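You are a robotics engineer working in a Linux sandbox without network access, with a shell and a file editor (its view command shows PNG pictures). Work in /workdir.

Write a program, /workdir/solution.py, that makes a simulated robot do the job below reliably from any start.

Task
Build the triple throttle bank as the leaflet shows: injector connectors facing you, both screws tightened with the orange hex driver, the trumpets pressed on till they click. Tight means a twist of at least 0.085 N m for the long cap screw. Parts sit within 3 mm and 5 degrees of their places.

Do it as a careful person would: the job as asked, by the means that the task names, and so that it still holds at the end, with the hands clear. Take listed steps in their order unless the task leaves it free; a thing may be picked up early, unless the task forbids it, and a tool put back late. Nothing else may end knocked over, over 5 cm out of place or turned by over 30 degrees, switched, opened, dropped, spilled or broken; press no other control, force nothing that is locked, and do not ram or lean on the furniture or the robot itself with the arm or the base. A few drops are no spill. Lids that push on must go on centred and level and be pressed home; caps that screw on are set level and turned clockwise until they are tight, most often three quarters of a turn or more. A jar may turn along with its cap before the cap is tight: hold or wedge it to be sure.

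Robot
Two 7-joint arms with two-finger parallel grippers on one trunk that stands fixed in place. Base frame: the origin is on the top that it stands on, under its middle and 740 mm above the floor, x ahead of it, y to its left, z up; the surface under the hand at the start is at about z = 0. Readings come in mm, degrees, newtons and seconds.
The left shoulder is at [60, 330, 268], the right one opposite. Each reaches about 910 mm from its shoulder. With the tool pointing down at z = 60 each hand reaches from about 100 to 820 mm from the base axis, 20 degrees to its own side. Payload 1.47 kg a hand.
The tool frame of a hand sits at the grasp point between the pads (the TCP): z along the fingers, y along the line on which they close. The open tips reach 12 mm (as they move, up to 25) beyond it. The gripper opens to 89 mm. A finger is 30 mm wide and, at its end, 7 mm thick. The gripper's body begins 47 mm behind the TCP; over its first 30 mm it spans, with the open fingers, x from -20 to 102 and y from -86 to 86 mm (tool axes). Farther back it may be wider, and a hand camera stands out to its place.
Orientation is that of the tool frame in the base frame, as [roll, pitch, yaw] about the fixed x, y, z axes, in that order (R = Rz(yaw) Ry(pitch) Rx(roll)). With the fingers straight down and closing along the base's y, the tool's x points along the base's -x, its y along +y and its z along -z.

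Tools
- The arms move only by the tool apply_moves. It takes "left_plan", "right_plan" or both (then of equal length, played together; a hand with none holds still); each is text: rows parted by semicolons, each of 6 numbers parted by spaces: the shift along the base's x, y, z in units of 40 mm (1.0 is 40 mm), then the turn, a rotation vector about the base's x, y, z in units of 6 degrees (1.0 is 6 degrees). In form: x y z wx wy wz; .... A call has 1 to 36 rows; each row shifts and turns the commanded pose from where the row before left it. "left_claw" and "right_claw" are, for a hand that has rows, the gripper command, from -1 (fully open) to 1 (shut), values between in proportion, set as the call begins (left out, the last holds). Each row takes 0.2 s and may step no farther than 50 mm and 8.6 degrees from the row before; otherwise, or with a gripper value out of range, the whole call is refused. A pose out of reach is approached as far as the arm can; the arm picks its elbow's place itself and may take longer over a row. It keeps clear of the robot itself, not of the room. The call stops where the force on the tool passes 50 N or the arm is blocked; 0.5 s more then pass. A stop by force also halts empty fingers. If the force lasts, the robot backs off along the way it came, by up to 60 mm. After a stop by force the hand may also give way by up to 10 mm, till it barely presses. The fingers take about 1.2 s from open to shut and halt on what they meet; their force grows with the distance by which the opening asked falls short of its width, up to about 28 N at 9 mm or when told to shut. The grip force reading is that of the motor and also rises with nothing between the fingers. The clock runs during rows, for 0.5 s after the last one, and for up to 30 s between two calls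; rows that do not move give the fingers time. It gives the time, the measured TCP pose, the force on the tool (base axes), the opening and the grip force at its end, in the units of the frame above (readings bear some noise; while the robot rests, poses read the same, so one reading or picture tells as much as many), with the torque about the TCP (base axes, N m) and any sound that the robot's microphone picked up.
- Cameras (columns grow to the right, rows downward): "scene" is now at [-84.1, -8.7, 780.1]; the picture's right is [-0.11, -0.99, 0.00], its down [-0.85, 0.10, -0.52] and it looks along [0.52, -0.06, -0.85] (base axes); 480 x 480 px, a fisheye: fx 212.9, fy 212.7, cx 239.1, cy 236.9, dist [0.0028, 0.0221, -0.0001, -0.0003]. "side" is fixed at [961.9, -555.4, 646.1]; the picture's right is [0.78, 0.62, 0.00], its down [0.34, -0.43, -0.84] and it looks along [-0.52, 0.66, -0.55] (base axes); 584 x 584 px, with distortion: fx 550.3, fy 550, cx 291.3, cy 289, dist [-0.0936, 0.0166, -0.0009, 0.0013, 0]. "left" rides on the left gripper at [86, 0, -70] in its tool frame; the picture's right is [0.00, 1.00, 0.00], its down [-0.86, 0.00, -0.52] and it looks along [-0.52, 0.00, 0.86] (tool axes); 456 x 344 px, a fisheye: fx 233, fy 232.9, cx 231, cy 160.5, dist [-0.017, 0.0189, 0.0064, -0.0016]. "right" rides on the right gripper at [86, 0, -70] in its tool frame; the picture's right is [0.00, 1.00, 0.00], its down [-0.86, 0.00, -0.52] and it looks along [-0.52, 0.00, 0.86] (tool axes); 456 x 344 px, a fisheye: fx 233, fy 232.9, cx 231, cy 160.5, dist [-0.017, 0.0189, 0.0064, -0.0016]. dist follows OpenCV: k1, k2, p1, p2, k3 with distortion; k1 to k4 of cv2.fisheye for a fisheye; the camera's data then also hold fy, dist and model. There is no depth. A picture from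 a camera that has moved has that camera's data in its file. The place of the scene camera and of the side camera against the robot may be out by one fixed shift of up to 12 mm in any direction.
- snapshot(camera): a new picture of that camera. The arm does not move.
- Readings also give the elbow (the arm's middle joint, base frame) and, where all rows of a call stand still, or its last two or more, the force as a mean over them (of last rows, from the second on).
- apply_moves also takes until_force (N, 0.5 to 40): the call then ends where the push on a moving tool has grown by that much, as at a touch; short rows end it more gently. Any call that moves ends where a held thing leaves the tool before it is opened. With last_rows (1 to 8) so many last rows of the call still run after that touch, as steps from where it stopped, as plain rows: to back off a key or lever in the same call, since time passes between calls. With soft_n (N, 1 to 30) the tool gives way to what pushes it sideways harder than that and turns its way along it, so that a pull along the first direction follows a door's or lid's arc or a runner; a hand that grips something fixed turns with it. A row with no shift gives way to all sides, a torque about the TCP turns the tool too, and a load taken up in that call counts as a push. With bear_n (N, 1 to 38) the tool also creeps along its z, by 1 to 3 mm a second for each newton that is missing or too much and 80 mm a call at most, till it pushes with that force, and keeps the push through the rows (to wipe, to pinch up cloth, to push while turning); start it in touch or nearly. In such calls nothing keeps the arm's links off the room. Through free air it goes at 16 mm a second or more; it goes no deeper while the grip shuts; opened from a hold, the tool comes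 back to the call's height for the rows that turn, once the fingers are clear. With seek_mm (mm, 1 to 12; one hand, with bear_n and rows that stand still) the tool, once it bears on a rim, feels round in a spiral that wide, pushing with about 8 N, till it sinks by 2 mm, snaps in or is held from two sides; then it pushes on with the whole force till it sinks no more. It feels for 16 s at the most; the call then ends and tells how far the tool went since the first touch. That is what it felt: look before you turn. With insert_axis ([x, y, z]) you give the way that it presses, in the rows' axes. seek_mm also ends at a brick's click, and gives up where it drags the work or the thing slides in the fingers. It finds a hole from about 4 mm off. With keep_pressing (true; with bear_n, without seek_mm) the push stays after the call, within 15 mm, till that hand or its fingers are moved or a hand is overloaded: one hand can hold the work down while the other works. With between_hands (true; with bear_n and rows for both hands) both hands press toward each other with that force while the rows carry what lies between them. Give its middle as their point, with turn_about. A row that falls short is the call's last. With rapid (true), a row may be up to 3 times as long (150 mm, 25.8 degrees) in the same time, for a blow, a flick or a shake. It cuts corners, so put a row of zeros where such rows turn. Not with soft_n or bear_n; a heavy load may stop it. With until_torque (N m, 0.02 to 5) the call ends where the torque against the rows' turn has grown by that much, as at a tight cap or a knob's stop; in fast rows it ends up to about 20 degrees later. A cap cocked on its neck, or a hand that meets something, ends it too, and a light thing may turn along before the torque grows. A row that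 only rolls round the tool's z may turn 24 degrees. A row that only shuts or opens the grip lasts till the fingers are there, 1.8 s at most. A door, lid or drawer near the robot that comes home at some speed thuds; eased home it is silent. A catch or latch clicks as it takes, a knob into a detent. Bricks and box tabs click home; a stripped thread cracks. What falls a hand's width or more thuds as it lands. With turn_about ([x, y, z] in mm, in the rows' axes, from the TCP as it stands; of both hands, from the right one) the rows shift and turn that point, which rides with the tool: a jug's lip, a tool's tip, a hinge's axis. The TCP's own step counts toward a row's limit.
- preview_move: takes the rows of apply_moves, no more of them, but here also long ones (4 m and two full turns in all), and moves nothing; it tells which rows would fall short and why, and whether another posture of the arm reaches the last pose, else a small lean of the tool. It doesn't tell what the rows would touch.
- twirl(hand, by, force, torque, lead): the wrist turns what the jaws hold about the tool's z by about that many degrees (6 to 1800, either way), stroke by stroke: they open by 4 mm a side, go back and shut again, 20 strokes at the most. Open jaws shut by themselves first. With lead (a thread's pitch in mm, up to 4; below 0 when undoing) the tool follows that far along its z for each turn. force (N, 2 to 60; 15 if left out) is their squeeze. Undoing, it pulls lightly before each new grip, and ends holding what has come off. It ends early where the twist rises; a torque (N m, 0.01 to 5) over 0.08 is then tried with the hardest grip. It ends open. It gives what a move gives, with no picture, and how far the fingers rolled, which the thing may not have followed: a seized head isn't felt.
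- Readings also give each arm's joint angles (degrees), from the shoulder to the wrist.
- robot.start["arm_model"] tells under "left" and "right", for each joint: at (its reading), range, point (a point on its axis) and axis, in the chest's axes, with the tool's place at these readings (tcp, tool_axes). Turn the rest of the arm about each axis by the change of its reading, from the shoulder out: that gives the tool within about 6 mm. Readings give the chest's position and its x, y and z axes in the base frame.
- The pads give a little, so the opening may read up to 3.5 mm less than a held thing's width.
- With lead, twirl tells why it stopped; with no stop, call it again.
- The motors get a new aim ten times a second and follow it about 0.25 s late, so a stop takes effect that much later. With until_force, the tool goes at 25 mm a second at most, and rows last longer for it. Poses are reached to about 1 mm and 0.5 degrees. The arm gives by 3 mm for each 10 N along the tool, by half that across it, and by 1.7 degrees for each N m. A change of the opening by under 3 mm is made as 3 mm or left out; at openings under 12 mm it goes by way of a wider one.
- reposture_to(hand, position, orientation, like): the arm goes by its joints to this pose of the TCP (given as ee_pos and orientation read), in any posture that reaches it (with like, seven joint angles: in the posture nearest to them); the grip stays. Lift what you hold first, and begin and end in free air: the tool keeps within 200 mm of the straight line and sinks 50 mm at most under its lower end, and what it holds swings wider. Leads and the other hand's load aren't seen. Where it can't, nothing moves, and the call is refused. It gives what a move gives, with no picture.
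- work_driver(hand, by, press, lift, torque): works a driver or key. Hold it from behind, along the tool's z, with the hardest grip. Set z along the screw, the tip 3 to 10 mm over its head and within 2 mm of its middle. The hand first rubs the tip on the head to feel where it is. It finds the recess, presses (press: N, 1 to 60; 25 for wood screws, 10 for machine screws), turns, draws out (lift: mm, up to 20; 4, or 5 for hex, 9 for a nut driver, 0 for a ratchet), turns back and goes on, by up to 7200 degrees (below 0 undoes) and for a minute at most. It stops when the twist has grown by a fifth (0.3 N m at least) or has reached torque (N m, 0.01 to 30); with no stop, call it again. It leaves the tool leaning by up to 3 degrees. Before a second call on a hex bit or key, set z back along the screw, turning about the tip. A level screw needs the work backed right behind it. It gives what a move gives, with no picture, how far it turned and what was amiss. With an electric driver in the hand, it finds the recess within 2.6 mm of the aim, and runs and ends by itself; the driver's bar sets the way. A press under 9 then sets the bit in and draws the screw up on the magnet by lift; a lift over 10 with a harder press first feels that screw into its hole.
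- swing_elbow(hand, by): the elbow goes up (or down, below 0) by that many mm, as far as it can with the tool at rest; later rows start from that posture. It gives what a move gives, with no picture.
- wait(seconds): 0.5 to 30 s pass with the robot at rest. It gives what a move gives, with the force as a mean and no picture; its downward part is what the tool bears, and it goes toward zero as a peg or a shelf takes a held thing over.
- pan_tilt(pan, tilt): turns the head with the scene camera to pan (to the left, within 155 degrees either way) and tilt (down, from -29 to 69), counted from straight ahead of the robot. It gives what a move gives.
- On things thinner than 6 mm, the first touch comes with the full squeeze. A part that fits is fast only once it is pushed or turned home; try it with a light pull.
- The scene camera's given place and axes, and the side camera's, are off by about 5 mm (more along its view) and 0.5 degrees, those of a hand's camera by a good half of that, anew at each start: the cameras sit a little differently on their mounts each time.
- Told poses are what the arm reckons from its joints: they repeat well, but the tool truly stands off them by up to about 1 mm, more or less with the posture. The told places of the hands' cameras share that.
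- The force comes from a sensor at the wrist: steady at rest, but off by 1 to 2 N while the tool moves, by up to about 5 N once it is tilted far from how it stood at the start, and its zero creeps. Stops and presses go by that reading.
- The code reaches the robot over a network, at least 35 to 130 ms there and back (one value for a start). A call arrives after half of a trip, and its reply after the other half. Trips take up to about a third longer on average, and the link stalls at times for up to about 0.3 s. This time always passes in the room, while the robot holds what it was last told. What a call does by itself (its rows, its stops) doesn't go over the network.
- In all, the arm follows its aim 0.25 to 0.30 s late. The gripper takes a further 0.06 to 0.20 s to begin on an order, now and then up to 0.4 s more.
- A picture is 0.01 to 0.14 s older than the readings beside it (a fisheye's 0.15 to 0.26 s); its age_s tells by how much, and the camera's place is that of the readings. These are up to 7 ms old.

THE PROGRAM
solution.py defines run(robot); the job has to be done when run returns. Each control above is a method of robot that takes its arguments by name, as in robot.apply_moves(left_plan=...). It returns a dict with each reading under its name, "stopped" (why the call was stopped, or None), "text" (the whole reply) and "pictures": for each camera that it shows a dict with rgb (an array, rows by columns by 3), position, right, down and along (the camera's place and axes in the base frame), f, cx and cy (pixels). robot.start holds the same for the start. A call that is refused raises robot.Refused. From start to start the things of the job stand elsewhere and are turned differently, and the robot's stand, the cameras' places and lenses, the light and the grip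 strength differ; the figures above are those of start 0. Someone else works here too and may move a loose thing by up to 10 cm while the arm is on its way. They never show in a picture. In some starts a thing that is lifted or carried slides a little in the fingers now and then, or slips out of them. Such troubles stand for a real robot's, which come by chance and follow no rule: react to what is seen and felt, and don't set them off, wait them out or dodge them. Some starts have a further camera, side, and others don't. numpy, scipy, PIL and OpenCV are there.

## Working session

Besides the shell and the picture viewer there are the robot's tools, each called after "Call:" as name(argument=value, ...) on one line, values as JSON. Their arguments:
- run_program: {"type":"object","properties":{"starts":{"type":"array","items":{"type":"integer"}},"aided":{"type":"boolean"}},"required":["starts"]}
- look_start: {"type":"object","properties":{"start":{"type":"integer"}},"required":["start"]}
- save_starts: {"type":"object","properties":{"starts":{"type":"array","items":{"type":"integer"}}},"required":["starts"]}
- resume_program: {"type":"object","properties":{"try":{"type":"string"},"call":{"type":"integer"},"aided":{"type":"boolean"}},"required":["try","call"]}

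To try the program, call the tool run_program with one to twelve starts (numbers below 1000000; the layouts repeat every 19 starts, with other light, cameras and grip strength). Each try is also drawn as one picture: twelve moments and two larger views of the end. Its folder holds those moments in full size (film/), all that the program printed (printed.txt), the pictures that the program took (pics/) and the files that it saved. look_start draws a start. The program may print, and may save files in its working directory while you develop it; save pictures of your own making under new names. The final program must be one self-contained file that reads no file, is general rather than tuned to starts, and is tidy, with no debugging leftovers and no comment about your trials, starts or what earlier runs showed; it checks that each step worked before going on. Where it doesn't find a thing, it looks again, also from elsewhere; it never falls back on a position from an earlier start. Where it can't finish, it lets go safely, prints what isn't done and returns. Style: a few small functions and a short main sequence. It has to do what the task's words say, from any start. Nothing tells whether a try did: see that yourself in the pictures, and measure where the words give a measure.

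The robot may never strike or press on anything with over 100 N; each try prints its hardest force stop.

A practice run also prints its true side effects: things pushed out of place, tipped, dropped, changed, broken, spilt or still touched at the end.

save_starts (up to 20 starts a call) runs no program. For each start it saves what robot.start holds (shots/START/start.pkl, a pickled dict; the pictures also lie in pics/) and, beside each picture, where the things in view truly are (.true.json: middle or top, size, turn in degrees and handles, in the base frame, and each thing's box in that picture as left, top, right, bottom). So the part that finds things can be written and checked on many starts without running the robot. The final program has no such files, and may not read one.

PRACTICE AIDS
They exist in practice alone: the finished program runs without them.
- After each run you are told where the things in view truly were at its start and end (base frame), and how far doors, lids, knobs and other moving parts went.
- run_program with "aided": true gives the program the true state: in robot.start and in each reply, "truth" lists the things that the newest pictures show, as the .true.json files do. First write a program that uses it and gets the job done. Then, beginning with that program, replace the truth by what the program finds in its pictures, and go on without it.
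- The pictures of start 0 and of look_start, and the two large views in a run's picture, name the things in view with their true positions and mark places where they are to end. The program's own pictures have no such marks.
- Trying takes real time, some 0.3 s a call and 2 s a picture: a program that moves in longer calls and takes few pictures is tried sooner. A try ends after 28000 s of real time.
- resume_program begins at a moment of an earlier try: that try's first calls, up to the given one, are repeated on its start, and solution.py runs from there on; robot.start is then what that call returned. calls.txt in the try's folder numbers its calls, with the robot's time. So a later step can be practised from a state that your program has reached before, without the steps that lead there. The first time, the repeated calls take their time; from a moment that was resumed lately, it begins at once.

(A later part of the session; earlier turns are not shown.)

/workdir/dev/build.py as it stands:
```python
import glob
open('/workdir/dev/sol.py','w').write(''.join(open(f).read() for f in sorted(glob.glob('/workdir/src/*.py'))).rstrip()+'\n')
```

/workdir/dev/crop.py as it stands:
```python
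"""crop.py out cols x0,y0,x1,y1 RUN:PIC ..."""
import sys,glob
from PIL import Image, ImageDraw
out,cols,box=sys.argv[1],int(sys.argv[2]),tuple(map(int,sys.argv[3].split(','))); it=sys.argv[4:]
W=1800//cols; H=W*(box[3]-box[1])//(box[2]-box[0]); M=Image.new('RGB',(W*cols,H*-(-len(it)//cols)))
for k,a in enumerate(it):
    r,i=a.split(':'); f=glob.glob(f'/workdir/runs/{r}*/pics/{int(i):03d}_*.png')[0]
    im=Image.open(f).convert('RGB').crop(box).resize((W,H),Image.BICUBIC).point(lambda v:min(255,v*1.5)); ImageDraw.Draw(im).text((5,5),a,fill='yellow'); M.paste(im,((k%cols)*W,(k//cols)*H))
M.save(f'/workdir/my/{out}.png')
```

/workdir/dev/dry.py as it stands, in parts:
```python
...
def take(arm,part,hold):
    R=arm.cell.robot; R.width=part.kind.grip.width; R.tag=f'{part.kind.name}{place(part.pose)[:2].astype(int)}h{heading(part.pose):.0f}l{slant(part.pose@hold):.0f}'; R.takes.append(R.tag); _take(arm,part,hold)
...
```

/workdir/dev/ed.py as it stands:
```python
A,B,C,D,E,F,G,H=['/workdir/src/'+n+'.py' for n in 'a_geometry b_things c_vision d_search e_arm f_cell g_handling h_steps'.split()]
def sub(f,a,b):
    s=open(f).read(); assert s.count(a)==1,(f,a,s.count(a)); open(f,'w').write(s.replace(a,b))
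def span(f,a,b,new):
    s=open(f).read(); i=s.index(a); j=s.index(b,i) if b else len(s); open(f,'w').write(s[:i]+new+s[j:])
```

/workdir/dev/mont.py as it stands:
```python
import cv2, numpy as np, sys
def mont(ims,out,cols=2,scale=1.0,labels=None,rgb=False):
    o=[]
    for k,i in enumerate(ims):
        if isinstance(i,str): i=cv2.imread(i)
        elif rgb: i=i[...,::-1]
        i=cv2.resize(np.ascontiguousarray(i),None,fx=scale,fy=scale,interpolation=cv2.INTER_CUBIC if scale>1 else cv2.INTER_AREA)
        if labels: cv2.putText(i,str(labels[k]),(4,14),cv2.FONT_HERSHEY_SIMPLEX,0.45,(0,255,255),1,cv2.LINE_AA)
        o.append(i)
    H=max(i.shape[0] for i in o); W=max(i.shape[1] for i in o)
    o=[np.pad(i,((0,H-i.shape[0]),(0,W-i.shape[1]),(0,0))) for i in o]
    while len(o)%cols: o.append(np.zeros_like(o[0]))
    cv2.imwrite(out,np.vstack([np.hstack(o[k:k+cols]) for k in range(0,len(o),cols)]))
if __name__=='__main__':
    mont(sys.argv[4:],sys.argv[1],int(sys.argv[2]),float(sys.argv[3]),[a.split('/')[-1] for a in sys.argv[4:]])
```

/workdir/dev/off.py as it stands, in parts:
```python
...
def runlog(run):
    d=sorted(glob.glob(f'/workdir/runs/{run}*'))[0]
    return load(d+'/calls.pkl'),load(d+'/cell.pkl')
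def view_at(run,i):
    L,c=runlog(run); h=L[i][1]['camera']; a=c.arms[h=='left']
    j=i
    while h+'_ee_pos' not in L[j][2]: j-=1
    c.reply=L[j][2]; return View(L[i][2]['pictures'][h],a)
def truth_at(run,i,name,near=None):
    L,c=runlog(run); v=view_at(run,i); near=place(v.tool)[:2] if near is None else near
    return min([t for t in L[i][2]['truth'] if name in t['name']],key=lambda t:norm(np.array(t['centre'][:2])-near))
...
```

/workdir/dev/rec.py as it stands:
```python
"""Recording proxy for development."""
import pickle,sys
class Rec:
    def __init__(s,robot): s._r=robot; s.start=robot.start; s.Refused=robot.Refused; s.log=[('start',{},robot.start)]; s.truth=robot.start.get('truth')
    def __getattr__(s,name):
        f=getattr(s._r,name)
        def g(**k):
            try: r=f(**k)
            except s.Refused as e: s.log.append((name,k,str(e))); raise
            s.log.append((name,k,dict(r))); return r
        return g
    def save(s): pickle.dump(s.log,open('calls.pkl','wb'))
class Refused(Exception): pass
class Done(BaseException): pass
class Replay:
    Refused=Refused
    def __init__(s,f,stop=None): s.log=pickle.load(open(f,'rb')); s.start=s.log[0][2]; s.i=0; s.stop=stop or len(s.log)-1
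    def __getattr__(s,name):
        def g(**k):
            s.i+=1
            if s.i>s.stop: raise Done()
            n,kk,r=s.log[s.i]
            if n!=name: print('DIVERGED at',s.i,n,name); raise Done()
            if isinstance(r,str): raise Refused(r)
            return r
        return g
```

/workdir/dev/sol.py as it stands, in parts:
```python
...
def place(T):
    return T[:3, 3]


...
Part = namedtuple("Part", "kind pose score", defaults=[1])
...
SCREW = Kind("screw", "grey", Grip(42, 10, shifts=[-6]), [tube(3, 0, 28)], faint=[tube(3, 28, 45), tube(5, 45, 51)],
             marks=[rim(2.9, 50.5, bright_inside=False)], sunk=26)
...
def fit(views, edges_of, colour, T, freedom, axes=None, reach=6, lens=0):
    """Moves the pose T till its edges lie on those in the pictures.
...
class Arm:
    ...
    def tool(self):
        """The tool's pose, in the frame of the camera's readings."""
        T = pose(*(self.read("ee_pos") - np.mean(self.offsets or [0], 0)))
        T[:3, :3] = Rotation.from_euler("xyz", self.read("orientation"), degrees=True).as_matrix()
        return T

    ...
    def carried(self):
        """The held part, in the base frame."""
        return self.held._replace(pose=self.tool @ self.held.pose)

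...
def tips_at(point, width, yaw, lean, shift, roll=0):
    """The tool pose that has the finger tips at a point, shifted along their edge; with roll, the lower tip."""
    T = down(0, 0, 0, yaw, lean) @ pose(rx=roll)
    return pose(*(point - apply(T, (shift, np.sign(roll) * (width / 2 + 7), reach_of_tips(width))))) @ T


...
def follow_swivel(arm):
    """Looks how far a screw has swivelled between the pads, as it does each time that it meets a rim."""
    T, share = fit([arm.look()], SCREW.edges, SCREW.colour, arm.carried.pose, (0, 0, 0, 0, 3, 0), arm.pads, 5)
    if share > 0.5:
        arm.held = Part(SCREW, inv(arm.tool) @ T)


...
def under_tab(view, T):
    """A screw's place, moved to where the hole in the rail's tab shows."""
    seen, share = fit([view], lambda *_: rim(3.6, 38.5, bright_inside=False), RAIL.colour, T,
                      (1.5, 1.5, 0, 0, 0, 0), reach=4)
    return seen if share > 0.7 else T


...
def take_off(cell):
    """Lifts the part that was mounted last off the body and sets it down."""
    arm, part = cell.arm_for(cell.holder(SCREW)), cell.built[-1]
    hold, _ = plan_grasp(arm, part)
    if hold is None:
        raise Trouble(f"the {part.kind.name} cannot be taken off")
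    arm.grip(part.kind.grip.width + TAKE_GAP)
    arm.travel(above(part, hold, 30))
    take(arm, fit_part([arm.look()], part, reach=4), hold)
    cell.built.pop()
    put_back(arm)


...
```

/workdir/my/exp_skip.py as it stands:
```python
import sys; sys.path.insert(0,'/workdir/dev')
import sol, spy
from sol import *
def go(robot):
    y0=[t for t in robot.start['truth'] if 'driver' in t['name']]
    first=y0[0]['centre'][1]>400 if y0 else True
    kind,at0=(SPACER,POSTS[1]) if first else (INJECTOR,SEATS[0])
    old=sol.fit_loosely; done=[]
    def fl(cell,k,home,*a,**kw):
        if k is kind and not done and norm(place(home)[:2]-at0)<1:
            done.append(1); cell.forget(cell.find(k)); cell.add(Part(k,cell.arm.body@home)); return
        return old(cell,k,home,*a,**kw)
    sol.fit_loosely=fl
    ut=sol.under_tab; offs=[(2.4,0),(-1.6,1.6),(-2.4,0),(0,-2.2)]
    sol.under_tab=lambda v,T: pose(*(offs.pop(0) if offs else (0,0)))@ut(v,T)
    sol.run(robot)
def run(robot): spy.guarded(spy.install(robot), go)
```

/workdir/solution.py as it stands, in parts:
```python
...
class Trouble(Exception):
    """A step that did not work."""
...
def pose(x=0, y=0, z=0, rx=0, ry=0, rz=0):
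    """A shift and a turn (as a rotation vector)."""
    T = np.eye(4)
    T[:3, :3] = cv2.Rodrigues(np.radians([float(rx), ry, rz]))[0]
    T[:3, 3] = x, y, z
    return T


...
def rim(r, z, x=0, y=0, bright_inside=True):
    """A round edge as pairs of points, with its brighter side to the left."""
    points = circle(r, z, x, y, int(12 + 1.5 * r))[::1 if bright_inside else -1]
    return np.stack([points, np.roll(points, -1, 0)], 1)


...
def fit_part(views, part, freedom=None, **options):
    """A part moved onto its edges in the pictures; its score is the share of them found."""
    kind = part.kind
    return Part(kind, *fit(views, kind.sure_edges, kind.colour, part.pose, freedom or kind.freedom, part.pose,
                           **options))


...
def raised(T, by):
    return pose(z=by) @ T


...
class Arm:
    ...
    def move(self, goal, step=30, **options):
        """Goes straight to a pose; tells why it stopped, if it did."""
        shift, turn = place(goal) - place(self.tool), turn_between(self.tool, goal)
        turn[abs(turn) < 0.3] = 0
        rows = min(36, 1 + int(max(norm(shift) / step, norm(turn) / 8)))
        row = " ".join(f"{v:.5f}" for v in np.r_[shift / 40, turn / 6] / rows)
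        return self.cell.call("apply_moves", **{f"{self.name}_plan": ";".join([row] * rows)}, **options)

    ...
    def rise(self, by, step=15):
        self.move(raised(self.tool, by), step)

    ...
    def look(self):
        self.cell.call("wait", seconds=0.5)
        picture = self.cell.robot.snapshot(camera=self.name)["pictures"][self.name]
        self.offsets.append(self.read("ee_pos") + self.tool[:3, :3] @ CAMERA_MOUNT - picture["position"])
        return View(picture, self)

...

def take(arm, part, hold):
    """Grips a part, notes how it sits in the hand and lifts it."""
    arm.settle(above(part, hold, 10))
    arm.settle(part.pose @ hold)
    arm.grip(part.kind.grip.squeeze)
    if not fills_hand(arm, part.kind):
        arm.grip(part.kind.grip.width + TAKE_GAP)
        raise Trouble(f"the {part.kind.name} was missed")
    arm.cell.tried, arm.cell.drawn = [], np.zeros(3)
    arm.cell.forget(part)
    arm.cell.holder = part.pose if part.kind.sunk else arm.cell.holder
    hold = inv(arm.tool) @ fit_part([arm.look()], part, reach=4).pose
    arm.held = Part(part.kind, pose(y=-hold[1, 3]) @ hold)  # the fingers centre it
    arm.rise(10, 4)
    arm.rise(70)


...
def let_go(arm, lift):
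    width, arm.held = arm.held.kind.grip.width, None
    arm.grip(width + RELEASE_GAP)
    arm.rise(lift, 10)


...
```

```bash
cd /workdir && f=runs/062_start57/trace.txt; cat runs/062_start57/printed.txt; n=$(grep -n "> still_in_place" $f | head -1 | cut -d: -f1); tail -n +$n $f | grep -v "fit_part\|fit_body" | cut -c1-170 | sed 's/^ *//' | head -130; grep -n "passed its limit" runs/062_start59/trace.txt | cut -c1-330
```

```text
> still_in_place 
#556 651s repos l [482.4 45.0 175.1 h-0.2] F [-0.3 -0.7 -0.1] w 19.2  
#558 look TRUE spacer [475.0, 35.0, 75.0] y1.0 t0 TRUE screw [475.0, 35.0, 82.0] y105.0 t0
#559 654s repos l [481.9 105.7 174.9 h-0.2] F [-0.4 -0.4 -0.2] w 19.2  
#561 look TRUE rail [461.0, 88.0, 106.0] y90.0 t3 TRUE screw [475.0, 115.0, 82.0] y90.0 t0
< still_in_place (seal[449.7 -5.0 48.0 h0.1] s1.00 seal[449.7 75.0 48.0 h0.1] s1.00 seal[449.6 155.0 48.0 h0.1] s1.00 injector[449.7 -5.0 35.0 h0.1] s1.00 injector[449.7 
> take_off 
> plan_grasp left screw[476.5 115.0 56.5 h-0.1] s1.00
< plan_grasp ([6.0 -0.0 66.9 h-0.0] True)
#562 656s apply l [482.0 105.2 174.8 h-0.2] F [-0.1 -0.7 -0.3] w 22.3 {'left_claw': 0.5056179775280899} 
#563 657s repos l [482.7 115.1 162.1 h-0.2] F [-0.2 -0.7 -0.2] w 22.3  
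#565 look TRUE screw [475.0, 115.0, 82.0] y90.0 t0
> take left screw[476.4 115.4 56.5 h-0.1] s1.00 [6.0 -0.0 66.9 h-0.0]
#566 660s apply l [482.9 115.7 142.2 h-0.2] F [-0.6 -0.8  0.1] w 22.3 {'until_force': 8} 
#567 660s apply l [482.4 115.4 142.4 h-0.1] F [-0.6 -0.6 -0.2] w 22.3 {'until_force': 8} 
#568 662s apply l [482.5 115.1 123.5 h-0.2] F [-0.1 -0.9 -0.2] w 22.3 {'until_force': 8} 
#569 663s apply l [482.4 115.2 123.3 h-0.2] F [-0.2 -0.5 -0.2] w 9.6 {'left_claw': 1.0} 
#571 look TRUE screw [475.0, 115.0, 82.0] y90.0 t0
#572 665s apply l [482.1 115.5 132.9 h-0.2] F [-0.4 -0.9 -0.6] w 9.6  
#573 667s apply l [481.9 115.4 203.4 h-0.2] F [-0.2 -0.5 -0.2] w 9.6  
> put_back left
> resting_place left
< resting_place screw[491.0 303.5 4.0 h-0.0] s1.00
#574 669s repos l [498.9 302.6 163.2 h0.1] F [-0.4 -0.8 -0.1] w 9.6  
> check_hold left
#576 HELD screw err(tool) [-0.2  0.6 -1.1] tilt 0 dyaw  w 9.6
SLIDE grey [ 0.4  0.  -1. ] tilt 0.5 s0.74
< check_hold 
> feel_in left [497.8 303.5 70.8 h-0.1] 26 7
#577 674s apply l [497.0 305.0 101.1 h0.1] F [-0.2 -0.7 -0.1] w 9.6 {'until_force': 8} 
#578 675s apply l [497.5 303.7 100.7 h0.0] F [-0.2 -0.6  0.1] w 9.6 {'until_force': 8} 
#579 680s apply l [497.9 303.8 70.2 h0.1] F [-2.3 -0.5  4.6] w 9.6 {'until_force': 6} 
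> let_go left 85
#580 682s apply l [497.8 303.8 70.1 h0.0] F [-0.3 -0.8  0. ] w 19.2 {'left_claw': 0.5730337078651686} 
#581 684s apply l [497.5 304.1 152.3 h0.1] F [ 0.  -0.4 -0.3] w 19.2  
> take_off 
> plan_grasp left screw[476.4 35.0 56.5 h-0.1] s1.00
< plan_grasp ([5.8 -1.6 66.9 h-15.0] True)
#582 685s apply l [497.7 304.2 152.4 h0.1] F [-0.1 -0.5 -0.3] w 22.3 {'left_claw': 0.5056179775280899} 
#583 687s repos l [482.7 34.8 161.7 h-15.0] F [ 0.  -0.8 -0.2] w 22.3  
#585 look TRUE spacer [475.0, 35.0, 75.0] y1.0 t0 TRUE screw [475.0, 35.0, 82.0] y105.0 t0
> take left screw[476.2 35.4 56.5 h-0.1] s1.00 [5.8 -1.6 66.9 h-15.0]
#586 691s apply l [482.3 32.7 142.7 h-15.0] F [-0.3 -0.5 -0.2] w 22.3 {'until_force': 8} 
#587 692s apply l [482.0 33.5 142.5 h-15.0] F [-0.2 -0.6 -0.1] w 22.3 {'until_force': 8} 
#588 693s apply l [481.7 33.8 122.6 h-15.0] F [-0.3 -0.4 -0.3] w 22.3 {'until_force': 8} 
#589 694s apply l [481.7 33.6 122.7 h-15.0] F [-0.3 -1.  -0.2] w 9.6 {'left_claw': 1.0} 
#591 look TRUE spacer [475.0, 35.0, 75.0] y1.0 t0 TRUE screw [475.0, 35.0, 82.0] y105.0 t0
#592 697s apply l [481.7 34.0 133.1 h-15.0] F [ 0.1 -0.4 -0.3] w 9.6  
#593 698s apply l [481.9 34.1 203.4 h-15.1] F [-0.2 -0.7 -0.4] w 9.6  
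> put_back left
> resting_place left
< resting_place screw[490.9 347.4 4.0 h0.0] s1.00
#594 701s repos l [498.7 345.2 162.6 h-14.7] F [-0.3 -0.7 -0.4] w 9.6  
> check_hold left
#596 HELD screw err(tool) [-0.5  0.6 -0. ] tilt 0 dyaw  w 9.6
SLIDE grey [ 0.1 -0.1 -0.1] tilt 0.1 s0.56
< check_hold 
> feel_in left [497.1 346.0 70.2 h-14.9] 26 7
#597 706s apply l [496.5 348.0 100.6 h-14.7 t0.3] F [-0.2 -0.5 -0.4] w 9.6 {'until_force': 8} 
#598 707s apply l [497.4 345.7 100.5 h-14.8] F [-0.2 -0.7 -0.3] w 9.6 {'until_force': 8} 
#599 708s apply l [497.3 345.9 100.5 h-14.7] F [-0.2 -0.6 -0.3] w 9.6 {'until_force': 8} 
#600 713s apply l [497.0 346.2 69.9 h-14.7 t0.3] F [-2.  -0.6  4.2] w 9.6 {'until_force': 6} 
> let_go left 85
#601 714s apply l [496.9 346.2 69.9 h-14.7 t0.3] F [-0.2 -0.7 -0.4] w 18.8 {'left_claw': 0.5730337078651686} 
#602 716s apply l [496.5 345.7 152.3 h-14.8] F [ 0.1 -0.4 -0.2] w 18.8  
> take_off 
> plan_grasp left rail[451.5 75.0 90.0 h-0.1] s1.00
< plan_grasp ([0.0 -0.0 42.0 h-90.0] True)
#603 718s apply l [496.8 346.2 152.4 h-14.8 t0.3] F [-0.2 -0.6 -0.4] w 29.5 {'left_claw': 0.3258426966292135} 
#604 719s repos l [451.7 74.2 176.3 h-90.1] F [-0.4 -0.9 -0.2] w 29.5  
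#606 look TRUE seal [450.0, 75.0, 51.0] y-129.0 t0 TRUE injector [457.0, 74.0, 69.0] y82.0 t0 TRUE rail [461.0, 87.0, 106.0] y90.0 t3
> take left rail[450.7 75.8 90.0 h-0.3] s0.66 [0.0 -0.0 42.0 h-90.0]
#607 722s apply l [451.1 75.7 157.1 h-90.2] F [ 0.  -0.6  0. ] w 29.5 {'until_force': 8} 
#608 723s apply l [451.0 75.8 156.9 h-90.2] F [ 0.  -0.5 -0.1] w 29.5 {'until_force': 8} 
#609 724s apply l [449.9 75.1 131.3 h-90.2] F [-0.1 -0.6 -0.2] w 29.5 {'until_force': 8} 
#610 725s apply l [450.5 76.5 131.7 h-90.2] F [ 0.1 -0.5 -0.1] w 29.5 {'until_force': 8} 
#611 726s apply l [450.9 75.6 131.5 h-90.2] F [ 0.1 -0.9 -0.3] w 29.5 {'until_force': 8} 
#612 727s apply l [451.0 75.5 132.8 h-90.2] F [-0.1 -0.5  0.1] w 18.0 {'left_claw': 1.0} 
#614 look TRUE seal [450.0, 75.0, 51.0] y-129.0 t0 TRUE injector [457.0, 74.0, 69.0] y81.0 t0 TRUE rail [461.0, 87.0, 106.0] y90.0 t1
#615 730s apply l [450.2 76.0 141.5 h-90.2] F [ 0.  -0.8 -1.6] w 18.0  
#616 731s apply l [450.9 76.1 211.8 h-90.2] F [-0.1 -0.6 -1.9] w 18.0  
> put_back left
> resting_place left
< resting_place rail[610.0 60.0 0.0 h0.0] s1.00
#617 735s repos l [610.6 60.7 122.4 h-89.8] F [-0.7 -0.6 -1.9] w 18.0  
> check_hold left
#619 HELD rail err(tool) [-0.5  0.7  0.6] tilt 1 dyaw 0 w 18.0
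SLIDE red [ 0.6 -0.1 -2.8] tilt 0.0 s0.70
< check_hold 
#620 739s apply l [609.5 60.9 57.0 h-89.8] F [-0.3 -0.5 -1.7] w 18.0 {'until_force': 5} 
#621 743s apply l [609.4 60.9 43.5 h-89.8] F [-0.3 -0.6  0.8] w 18.0 {'until_force': 3} {'stopped': "stopped in row 17 (left hand): the force on the tool changed by a
> let_go left 85
#622 744s apply l [609.4 60.9 43.4 h-89.8] F [ 0.  -0.5  0. ] w 27.6 {'left_claw': 0.3932584269662921} 
#623 747s apply l [609.2 60.9 127.9 h-89.8] F [ 0.1 -0.6 -0.4] w 27.6  
> fetch  spacer
#624 749s repos l [420.0 470.5 319.5 h-0.1] F [ 0.  -0.4 -0.2] w 27.6  
> sight right spacer[387.2 -100.5 -0.0 h0.0] s0.30 0
#625 751s repos r [369.5 -112.2 169.1 h35.0] F [ 0.7 -0.5  0.1] w 20.8  
#627 look TRUE spacer [385.0, -102.0, 15.0] y-65.0 t0
< sight spacer[385.1 -101.3 -0.0 h0.0] s0.57
> plan_grasp right spacer[385.1 -101.3 -0.0 h0.0] s0.57
< plan_grasp ([-0.0 -0.0 39.0 h90.0] True)
> close_in right spacer[385.1 -101.3 -0.0 h0.0] s0.57 [-0.0 -0.0 39.0 h90.0]
#628 753s apply r [369.8 -112.6 169.3 h34.9] F [ 0.8 -0.4  0.2] w 26.8 {'right_claw': 0.40224719101123596} 
#629 755s repos r [384.8 -101.2 110.3 h90.1] F [0.2 0.  0.3] w 26.8  
#631 look TRUE spacer [385.0, -102.0, 15.0] y-65.0 t0
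#632 759s apply r [384.6 -101.6 63.7 h89.9] F [ 0.6 -0.1  0.1] w 26.8 {'until_force': 8} 
#633 760s apply r [384.9 -101.6 65.1 h89.9] F [ 0.6 -0.1  0.1] w 26.8 {'until_force': 8} 
#635 look TRUE spacer [385.0, -102.0, 15.0] y-65.0 t0
< close_in spacer[384.6 -102.0 -0.0 h0.0] s1.00
> take right spacer[384.6 -102.0 -0.0 h0.0] s1.00 [-0.0 -0.0 39.0 h90.0]
#636 762s apply r [384.9 -101.6 65.0 h89.9] F [ 0.6 -0.2  0.1] w 26.8 {'until_force': 8} 
#637 762s apply r [384.9 -101.6 65.0 h89.9] F [ 0.6 -0.1  0.1] w 26.8 {'until_force': 8} 
#638 763s apply r [384.9 -101.6 65.0 h89.9] F [ 0.6 -0.1  0. ] w 26.8 {'until_force': 8} 
#639 764s apply r [383.8 -101.9 65.0 h89.9] F [ 0.6 -0.2  0.2] w 26.8 {'until_force': 8} 
#640 765s apply r [383.8 -101.9 65.0 h89.9] F [ 0.7 -0.3  0.1] w 26.8 {'until_force': 8} 
#641 767s apply r [385.0 -101.9 39.4 h89.9] F [ 0.6 -0.3  0. ] w 26.8 {'until_force': 8} 
#642 768s apply r [384.9 -101.9 39.4 h89.9] F [ 0.4 -0.3  0.2] w 14.8 {'right_claw': 1.0} 
#644 look TRUE spacer [385.0, -102.0, 15.0] y-65.0 t0
#645 770s apply r [385.4 -101.8 49.6 h89.9] F [ 0.8 -0.1 -0.4] w 14.8  
#646 772s apply r [384.7 -102.7 119.5 h89.9] F [ 0.6 -0.2 -0.1] w 14.8  
< fetch right
> offer right [25.0 40.0 60.0 h0.0] 6
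#647 773s repos r [384.1 -102.7 150.4 h89.9] F [ 0.5  0.1 -0.4] w 14.8  
#648 775s repos r [422.0 -219.9 156.7 h44.6 t1.3] F [ 0.9  0.  -0.4] w 14.8  
#649 776s repos r [419.7 -330.1 150.7 h0.1] F [ 0.6 -0.2  0.2] w 14.8  
#650 778s repos r [517.4 -144.7 174.8 h1.5 t10.4] F [ 0.5 -0.4 -0.1] w 14.8  
#651 780s repos r [474.4 113.8 145.4 h0.0 t0.4] F [ 0.7 -0.5  0. ] w 14.8  
#652 783s apply r [473.7 115.9 124.0 h0.0 t0.4] F [ 0.7 -0.3 -0.1] w 14.8 {'until_force': 8} 
> check_hold right
937:    #593 726s apply l [478.9 15.4 129.3 h-0.1] F [-2.   1.5  5.1] w 8.8  {'stopped': 'stopped in row 3 (left hand): the force on the tool passed its limit at 50 N (the readings are from after the stop); the commanded pose is now the measured one'}
1047:    #673 803s apply l [480.3 -68.9 131.4 h-15.1] F [-3.3  1.8 21.4] w 0.0  {'stopped': 'stopped in row 3 (left hand): the force on the tool passed its limit at 117 N (the readings are from after the stop); the commanded pose is now the measured one'}
1231:    #800 942s apply l [449.5 -23.3 143.6 h-90.1] F [ 0.7 -0.4  0. ] w 17.9  {'stopped': 'stopped in row 3 (left hand): the force on the tool passed its limit at 50 N (the readings are from after the stop); the commanded pose is now the measured one'}
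```

```bash
cd /workdir && for r in 57 59; do echo == $r; awk '/> under_tab/{p=1} /> let_go|! feel/{if(p)print "---";p=0} p' runs/062_start$r/trace.txt | grep -v "until_force': 8\|> under\|> follow\|< offer" | cut -c1-125 | sed 's/^ *//' | head -70; done; grep -A8 "> feel_in right .* 22 5" runs/062_start57/trace.txt | cut -c1-120 | sed 's/^ *//' | head -30
```

```text
== 57
< under_tab [476.7 35.2 56.5 h0.1]
> feel_in left [486.2 35.2 123.4 h0.1] 38.50 5
#481 563s apply l [486.9 34.9 161.1 h0.3] F [-0.7 -0.8  0.7] w 9.6 {'until_force': 6} {'stopped': "stopped in row 8 (left h
#482 564s apply l [485.6 34.8 174.7 h0.3] F [-0.4 -0.5 -0.5] w 9.6  
#484 HELD screw err(tool) [-0.6 -0.2 -2. ] tilt 1 dyaw  w 9.6
SLIDE grey [-1.3 -0.  -0. ] tilt -1.5 s0.62
#487 569s apply l [486.6 35.5 161.2 h0.3 t1.4] F [ 0.1 -0.5  0.9] w 9.6 {'until_force': 6} {'stopped': "stopped in row 6 (l
#488 570s apply l [486.5 35.9 174.9 h0.3 t1.4] F [-0.1 -0.5 -0.5] w 9.6  
#490 HELD screw err(tool) [-0.1 -0.2 -1.6] tilt 1 dyaw  w 9.6
SLIDE grey [-1.2 -0.  -0. ] tilt -1.4 s0.48
#492 574s apply l [485.9 34.7 161.2 h0.3 t1.4] F [-0.3 -0.6  0.9] w 9.6 {'until_force': 6} {'stopped': "stopped in row 8 (l
#493 575s apply l [485.5 34.8 175.0 h0.3 t1.4] F [-0.1 -0.7 -0.5] w 9.6  
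#495 HELD screw err(tool) [ 0.3 -0.1 -2.7] tilt 2 dyaw  w 9.6
SLIDE grey [-1.4 -0.  -0.1] tilt -1.6 s0.30
#498 580s apply l [486.7 34.6 161.1 h0.3 t1.4] F [-0.4 -0.9  1. ] w 9.6 {'until_force': 6} {'stopped': "stopped in row 8 (l
#499 582s apply l [486.2 34.9 175.3 h0.3 t1.4] F [-0.2 -1.  -0.1] w 9.6  
#501 HELD screw err(tool) [-0.4 -0.1 -2.4] tilt 2 dyaw  w 9.6
SLIDE grey [-1.5 -0.  -0.1] tilt -1.8 s0.33
#503 586s apply l [487.3 35.6 161.3 h0.3 t1.4] F [-0.2 -0.9  1.2] w 9.6 {'until_force': 6} {'stopped': "stopped in row 6 (l
#504 587s apply l [487.0 36.0 175.3 h0.3 t1.4] F [-0.3 -0.5 -0.2] w 9.6  
#506 HELD screw err(tool) [-1.2  0.1 -2.6] tilt 2 dyaw  w 9.6
SLIDE grey [-2.  -0.  -0.1] tilt -2.4 s0.30
#512 595s apply l [485.3 35.9 161.3 h0.3 t1.4] F [-0.6 -0.6  1. ] w 9.6 {'until_force': 6} {'stopped': "stopped in row 7 (l
#513 596s apply l [484.3 36.6 174.1 h0.3 t1.4] F [-0.4 -0.9 -0.5] w 9.6  
#515 HELD screw err(tool) [-0.8 -0.1 -2.6] tilt 3 dyaw  w 9.6
SLIDE grey [-2.7 -0.  -0.1] tilt -3.2 s0.33
#520 607s apply l [482.6 35.2 122.0 h0.2 t1.3] F [-3.2 -1.6 -1.3] w 9.2 {'until_force': 6} 
---
< under_tab [476.7 115.4 56.5 h-0.1]
> feel_in left [481.6 116.8 123.3 h-0.1] 38.50 5
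#551 646s apply l [482.1 115.2 123.6 h0.0] F [ 1.3 -3.4 -0.3] w 9.6 {'until_force': 6} {'stopped': "stopped in row 30 (left
---
< under_tab [476.5 35.2 56.5 h0.2]
> feel_in left [480.4 35.2 123.4 h0.2] 38.50 5
#738 883s apply l [481.5 35.4 123.3 h0.4] F [0.2 0.6 3.3] w 9.6 {'until_force': 6} 
---
< under_tab [476.4 115.4 56.5 h-0.1]
> feel_in left [482.6 113.2 123.7 h-0.2] 38.50 5
#777 928s apply l [482.2 115.2 123.5 h-0.2] F [ 0.6 -0.3 -4. ] w 9.6 {'until_force': 6} {'stopped': "stopped in row 29 (lef
---
== 59
< under_tab [474.9 -65.0 56.5 h0.1]
> feel_in left [484.4 -64.9 123.4 h0.3] 38.50 5
#495 610s apply l [485.3 -65.5 163.2 h0.4 t0.3] F [-0.3 -0.4  2.6] w 9.6 {'until_force': 6} {'stopped': "stopped in row 6 (
#496 611s apply l [484.8 -65.0 176.0 h0.4] F [-0.2 -0.1  1. ] w 9.6  
#498 HELD screw err(tool) [ 1.2 -0.2 -0.4] tilt 1 dyaw  w 9.6
SLIDE grey [-0. -0.  0.] tilt -0.0 s0.73
#503 618s apply l [485.4 -64.4 163.3 h0.4 t0.3] F [-0.4 -0.5  2.7] w 9.9 {'until_force': 6} {'stopped': "stopped in row 6 (
#504 619s apply l [485.3 -63.8 175.3 h0.4] F [-0.3 -0.2  0.5] w 9.9  
#506 HELD screw err(tool) [ 1.8 -0.1 -0.4] tilt 2 dyaw  w 9.9
SLIDE grey [-0.6 -0.  -0. ] tilt -0.7 s0.54
#509 624s apply l [484.0 -66.1 163.0 h0.4 t0.7] F [-0.3  0.   2.6] w 9.9 {'until_force': 6} {'stopped': "stopped in row 7 (
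#510 625s apply l [483.2 -64.6 175.7 h0.4 t0.8] F [ 0.2 -0.1  0.8] w 9.9  
#512 HELD screw err(tool) [ 1.6 -0.7  0.2] tilt 2 dyaw  w 9.9
SLIDE grey [-0.2 -0.  -0. ] tilt -0.2 s0.45
#517 632s apply l [485.2 -65.4 163.3 h0.4 t0.9] F [-0.4 -0.3  2.8] w 9.9 {'until_force': 6} {'stopped': "stopped in row 6 (
#518 633s apply l [484.1 -65.3 175.2 h0.4 t0.4] F [ 0.1 -0.3  0.9] w 9.9  
#520 HELD screw err(tool) [ 1.9 -0.2 -0.2] tilt 3 dyaw  w 9.9
SLIDE grey [-0.2 -0.  -0. ] tilt -0.3 s0.48
#523 638s apply l [485.9 -64.5 163.1 h0.4 t0.4] F [-0.2 -0.2  2.8] w 9.9 {'until_force': 6} {'stopped': "stopped in row 7 (
#524 640s apply l [485.5 -63.5 174.9 h0.4 t0.4] F [ 0.2 -0.1  0.9] w 9.9  
#526 HELD screw err(tool) [ 1.5 -0.7 -0.7] tilt 4 dyaw  w 9.9
SLIDE grey [-1.3 -0.  -0. ] tilt -1.5 s0.34
#530 645s apply l [484.5 -63.8 162.9 h0.4 t0.4] F [-0.6  0.2  2.6] w 9.9 {'until_force': 6} {'stopped': "stopped in row 7 (
#531 647s apply l [483.9 -63.0 174.8 h0.4 t0.4] F [0.2 0.  0.9] w 9.9  
#533 HELD screw err(tool) [ 1.2 -1.  -0.6] tilt 4 dyaw  w 9.9
SLIDE grey [-1.8 -0.  -0.1] tilt -2.1 s0.32
#539 659s apply l [480.6 -64.3 122.9 h0.4 t0.3] F [-2.6  1.5  2.4] w 9.6 {'until_force': 6} {'stopped': "stopped in row 30 
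---
< under_tab [474.4 14.7 56.5 h15.1]
> feel_in left [479.8 16.3 123.4 h-0.0] 38.50 5
#563 692s apply l [480.5 15.8 123.6 h-0.2] F [ 0.9 -0.6  1.4] w 9.6 {'until_force': 6} {'stopped': "stopped in row 30 (left
---
> feel_in right [449.5 -5.2 114.7 h15.8] 22 5
#251 294s apply r [449.0 -4.4 140.8 h15.8] F [ 0.4 -0.2  0. ] w 11.5 {'until_force': 8} 
#252 295s apply r [449.1 -4.6 140.8 h15.7] F [ 0.4 -0.3 -0.1] w 11.5 {'until_force': 8} 
#253 296s apply r [449.6 -5.7 140.5 h15.7] F [0.4 0.  0. ] w 11.5 {'until_force': 8} 
#254 296s apply r [449.5 -5.5 140.6 h15.7] F [ 0.3 -0.2 -0.1] w 11.5 {'until_force': 8} 
#255 298s apply r [449.4 -4.6 134.3 h15.7] F [ 0.3 -0.2 -0.1] w 11.5 {'until_force': 6} {'stopped': "stopped in row 6 
#256 299s apply r [449.5 -4.6 140.0 h15.7] F [ 0.3 -0.3 -0.4] w 11.5  
#257 300s apply r [450.0 -5.7 139.6 h15.7] F [ 0.4 -0.3 -0.3] w 11.5 {'until_force': 8} 
#258 301s apply r [450.9 -5.2 139.7 h15.7] F [ 0.4 -0.1 -0.3] w 11.5 {'until_force': 8} 
--
> feel_in right [449.8 74.4 115.0 h90.8] 22 5
#309 362s apply r [449.6 73.9 140.9 h90.6] F [ 0.4 -0.4 -0.1] w 12.0 {'until_force': 8} 
#310 363s apply r [449.7 74.0 141.4 h90.6] F [ 0.4 -0.3 -0.2] w 12.0 {'until_force': 8} 
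#311 368s apply r [450.1 74.8 115.3 h90.5 t0.4] F [-0.6 -1.8  4.3] w 12.0 {'until_force': 6} 
#312 369s apply r [450.2 75.1 115.1 h90.5] F [ 0.3 -0.9  0.6] w 12.0 {'until_force': 3} {'stopped': "stopped in row 4 (r
#313 372s apply r [449.6 74.1 115.0 h90.6 t0.3] F [ 0.6 -0.5  1.1] w 12.0 {'until_force': 19} {'stopped': "stopped in ro
#314 373s apply r [449.7 74.3 115.0 h90.6 t0.3] F [ 0.5 -0.7  0.5] w 12.0  
> let_go right 40
#315 374s apply r [449.8 74.5 115.0 h90.8] F [ 0.6 -0.4 -0.3] w 20.8 {'right_claw': 0.5280898876404494} 
--
> feel_in right [448.7 155.0 114.7 h-30.7] 22 5
#350 413s apply r [449.3 154.5 139.8 h-30.7] F [ 0.3 -0.2 -0.1] w 12.0 {'until_force': 8} 
#351 413s apply r [448.9 155.8 141.0 h-30.7] F [ 0.3 -0.3 -0.4] w 12.0 {'until_force': 8} 
#352 414s apply r [448.9 155.6 140.8 h-30.7] F [ 0.3 -0.3 -0.6] w 12.0 {'until_force': 8} 
#353 415s apply r [448.6 154.8 140.7 h-30.7] F [ 0.1 -0.2 -0.3] w 12.0 {'until_force': 8} 
#354 419s apply r [448.7 155.0 114.6 h-30.7] F [-0.4 -1.7  3.6] w 12.0 {'until_force': 6} 
#355 421s apply r [448.7 154.9 114.6 h-30.7] F [ 0.7 -0.5  0.3] w 12.0 {'until_force': 3} {'stopped': "stopped in row 3 
#356 424s apply r [448.7 154.7 114.5 h-30.7 t0.5] F [ 1.1 -0.3  0.9] w 12.0 {'until_force': 19} {'stopped': "stopped in 
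#357 425s apply r [448.6 154.7 114.5 h-30.7 t0.5] F [ 1.2 -0.3  0.5] w 12.0  
```

```bash
cd /workdir/dev && cat > sw.py <<'E'
from off import *
np.set_printoptions(precision=2)
for run,tk,ids in (('062_start57',None,(484,490,495,501,506,515)),('062_start59',None,(498,506,512,520,526,533))):
    L,c=runlog(run)
    for i in ids:
        v=view_at(run,i); a=v.arm
        hold=inv(tips_at(np.array([0,0,42.]),10,0,0,-6.6)); a.held=Part(SCREW,hold); C=a.carried.pose; r=[]
        for fr in ((0,0,0,0,3,0),(0,0.3,0,0,3,0),(0,0.3,0,1,3,0),(0.3,0.3,0,1,3,0)):
            S,s=fit([v],SCREW.edges,'grey',C,fr,a.pads,5); r.append(f'{((place(S)-place(C))@v.tool[:3,:3])[:2]} {s:.2f}')
        t=truth_at(run,i,'screw'); print(run,i,t['tilt'],*r)
E
python3 sw.py; python3 crop.py out 6 180,120,280,240 $(python3 - <<'E'
import glob
for r,ids in (('062_start57',(484,490,495,501,506,515)),('062_start59',(498,506,512,520,526,533))):
    d=glob.glob(f'/workdir/runs/{r}*')[0]
    pics=sorted(p for p in (int(f.split('/')[-1].split('_')[0]) for f in glob.glob(d+'/pics/*.png')) if p)
    L=[l.split() for l in open(d+'/calls.txt')]
    m=dict(zip([int(l[0]) for l in L if l[-1]=='snapshot'],pics))
    for i in ids: print(f'{r}:{m[min(m,key=lambda k:abs(k-i))]}')
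E
)
```

```text
062_start57 484 1 [-1.63 -0.  ] 0.62 [-1.56 -0.35] 0.64 [-1.63 -0.58] 0.66 [-1.65 -0.57] 0.66
062_start57 490 1 [-2.55 -0.  ] 0.45 [-2.53 -0.68] 0.61 [-2.49 -1.03] 0.61 [-2.53 -1.03] 0.59
062_start57 495 2 [-2.46 -0.  ] 0.38 [-2.77 -1.01] 0.56 [-2.65 -1.51] 0.54 [-2.65 -1.52] 0.54
062_start57 501 2 [-2.99 -0.  ] 0.33 [-3.28 -0.87] 0.55 [-3.21 -1.32] 0.54 [-3.2  -1.32] 0.54
062_start57 506 2 [-3.47 -0.  ] 0.31 [-3.96 -0.85] 0.58 [-3.97 -1.42] 0.58 [-3.99 -1.42] 0.58
062_start57 515 3 [-4.23 -0.  ] 0.31 [-4.49 -0.9 ] 0.57 [-4.47 -1.35] 0.59 [-4.43 -1.34] 0.59
062_start59 498 1 [-0.38 -0.  ] 0.69 [-0.24 -0.2 ] 0.66 [-0.22 -0.46] 0.70 [-0.21 -0.45] 0.74
062_start59 506 2 [-1.01 -0.  ] 0.52 [-0.83 -0.56] 0.65 [-0.89 -0.91] 0.63 [-0.88 -0.92] 0.63
062_start59 512 2 [-1.17 -0.  ] 0.44 [-0.54 -0.69] 0.71 [-0.5  -1.27] 0.70 [-0.49 -1.28] 0.77
062_start59 520 3 [-1.13 -0.  ] 0.41 [-1.18 -0.56] 0.64 [-0.74 -1.22] 0.66 [-0.75 -1.21] 0.70
062_start59 526 4 [-2.15 -0.  ] 0.25 [-2.19 -0.66] 0.52 [-1.7  -1.84] 0.61 [-1.67 -1.83] 0.66
062_start59 533 4 [-2.83 -0.  ] 0.34 [-2.66 -0.56] 0.42 [-2.2  -1.72] 0.63 [-2.25 -1.72] 0.63
```

View /workdir/my/out.png

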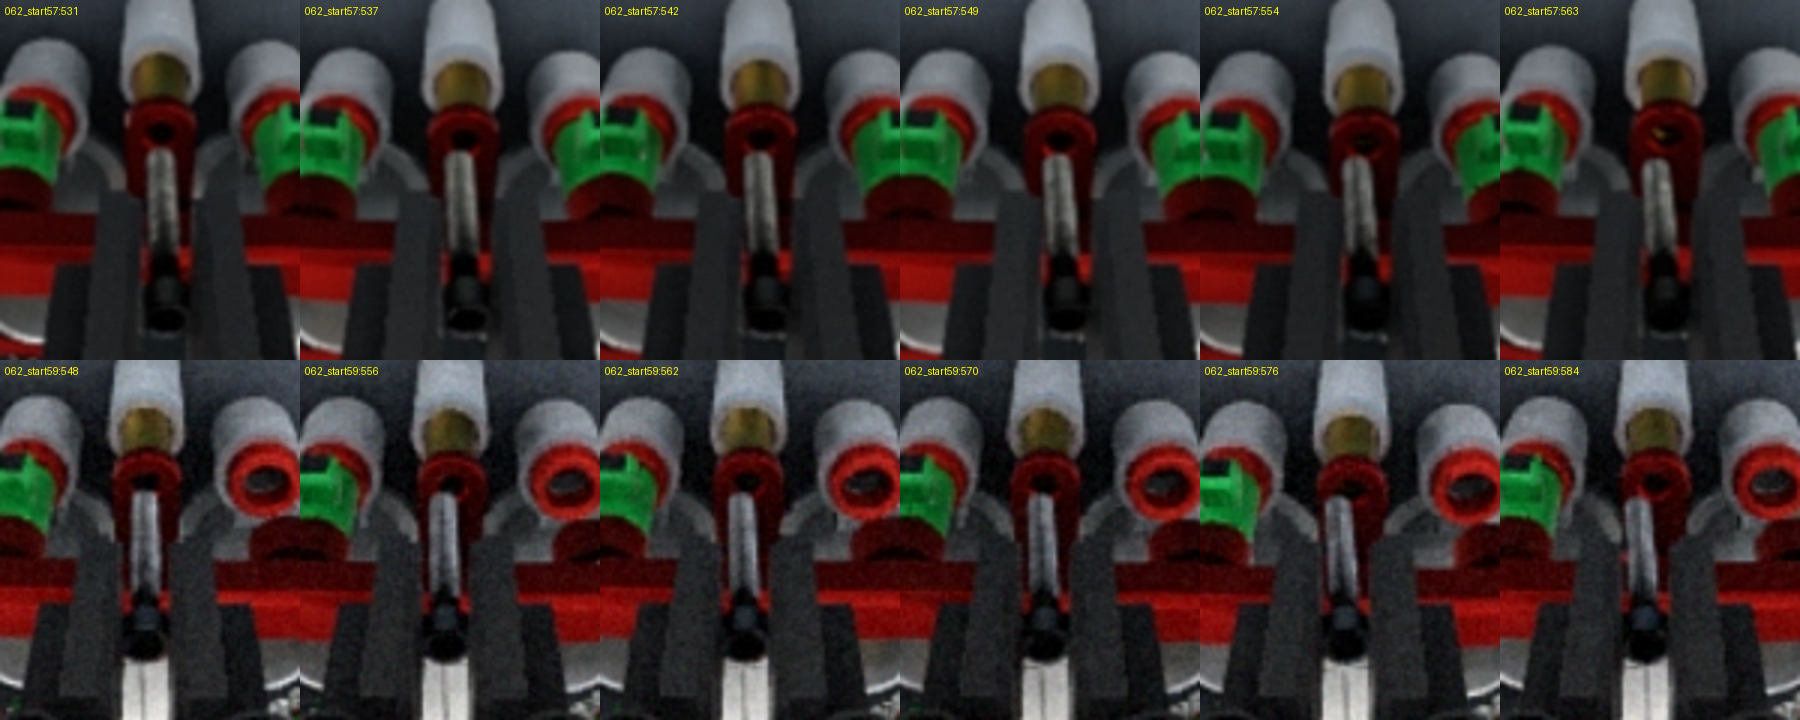

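```bash
cd /workdir/dev && cat > e64.py <<'E'
from ed import *
sub(G,"(0, 0, 0, 0, 3, 0), arm.pads, 5)\n    if share > 0.5:","(0, 0, 0, 2, 3, 0), arm.pads, 5)\n    if share > 0.4:")
sub(H,"rim(3.6, 38.5, bright_inside=False)","rim(3.6, 37, bright_inside=False)")
sub(G,'''def take(arm, part, hold):
    """Grips a part, notes how it sits in the hand and lifts it."""
''','''def take(arm, part, hold, turn=0):
    """Grips a part, notes how it sits in the hand and lifts it, after any turn that is to free it."""
''')
sub(G,"""    arm.rise(10, 4)
    arm.rise(70)
""","""    if turn:
        arm.move(part.pose @ pose(z=1, rz=turn) @ inv(part.pose) @ arm.tool, until_force=8)
    if arm.move(raised(arm.tool, 12), 3, until_force=10):
        let_go(arm, 40)
        raise Trouble(f"the {part.kind.name} does not come free")
    arm.rise(68)
""")
sub(H,"    take(arm, fit_part([arm.look()], part, reach=4), hold)\n","    take(arm, fit_part([arm.look()], part, reach=4), hold, 18 * (part.kind is SCREW))  # its thread may have caught\n")
E
python3 e64.py && python3 build.py && python3 lint.py | head -2 && sed -i 's/offs=\[.*\]/offs=[(2.4,0),(0,0),(1.0,-2.6),(0,0)]/' ../my/exp_skip.py && cp ../my/exp_skip.py ../solution.py && grep -n "take(arm,part,hold)" dry.py | head -2
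```

```text
lines 1575 max len 117
long fit 37
44:def take(arm,part,hold):
45:    R=arm.cell.robot; R.width=part.kind.grip.width; R.tag=f'{part.kind.name}{place(part.pose)[:2].astype(int)}h{heading(part.pose):.0f}l{slant(part.pose@hold):.0f}'; R.takes.append(R.tag); _take(arm,part,hold)
```

Call:
run_program(starts=[59], aided=true)

```text
start 59: the program ran to its end; ended at 2199 s after 1810 calls; force stops 0; side effects: none; picture: runs/063_start59/film.png
truly, at the start (base frame, mm): seat seal middle [481.0, -207.0, 6.0], turned 26.0 degrees; rail injector middle [482.0, -442.0, 34.0], turned 102.0 degrees; seat seal middle [616.0, -122.0, 6.0], turned -103.0 degrees; rail injector middle [610.0, -223.0, 34.0], turned 153.0 degrees; seat seal middle [221.0, -348.0, 6.0], turned -172.0 degrees; rail injector middle [299.0, -462.0, 34.0], turned -89.0 degrees; rail spacer middle [581.0, -294.0, 15.0], turned 137.0 degrees; rail spacer middle [526.0, -110.0, 15.0], turned 101.0 degrees; fuel rail middle [604.0, 64.0, 16.0], turned 94.0 degrees; long cap screw middle [490.0, 203.0, 30.0], turned 90.0 degrees; long cap screw middle [490.0, 247.0, 30.0], turned 90.0 degrees; intake trumpet middle [426.0, 152.0, 23.0], turned -34.0 degrees; intake trumpet middle [285.0, 290.0, 23.0], turned 53.0 degrees; intake trumpet middle [390.0, 268.0, 23.0], turned 78.0 degrees; large hex driver middle [570.0, 325.0, 80.0], turned 90.0 degrees; triple bank leaflet middle [228.0, -74.0, 133.0], turned 97.0 degrees
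truly, at the end (base frame, mm): seat seal middle [450.0, -25.0, 51.0], turned -78.0 degrees; rail injector middle [457.0, 54.0, 69.0], turned 85.0 degrees; seat seal middle [451.0, -105.0, 51.0], turned -119.0 degrees; rail injector middle [457.0, -25.0, 69.0], turned 89.0 degrees; seat seal middle [450.0, 55.0, 51.0], turned 175.0 degrees; rail injector middle [457.0, -105.0, 69.0], turned 90.0 degrees; rail spacer middle [475.0, -65.0, 75.0], turned 125.0 degrees; rail spacer middle [475.0, 15.0, 75.0], turned 107.0 degrees; fuel rail middle [461.0, -13.0, 106.0], turned 90.0 degrees; long cap screw middle [468.0, 204.0, 33.0], turned 84.0 degrees; long cap screw middle [475.0, -65.0, 82.0], turned 76.0 degrees; intake trumpet middle [426.0, 152.0, 23.0], turned -34.0 degrees; intake trumpet middle [285.0, 290.0, 23.0], turned 53.0 degrees; intake trumpet middle [390.0, 268.0, 23.0], turned 78.0 degrees; large hex driver middle [570.0, 325.0, 80.0], turned 90.0 degrees
Trouble: the screw was missed.
Trouble: the screw was missed.
Trouble: no screw was found.
Trouble: no screw was found.
Trouble: no screw was found.
Trouble: no screw was found.
Trouble: no screw was found.
Trouble: no screw was found.
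Trouble: no screw was found.
Trouble: no screw was found.
Not done: checking the loose parts, tightening the screws, putting the driver back, setting the connectors straight, the trumpets, finding every part in its place at the end
```

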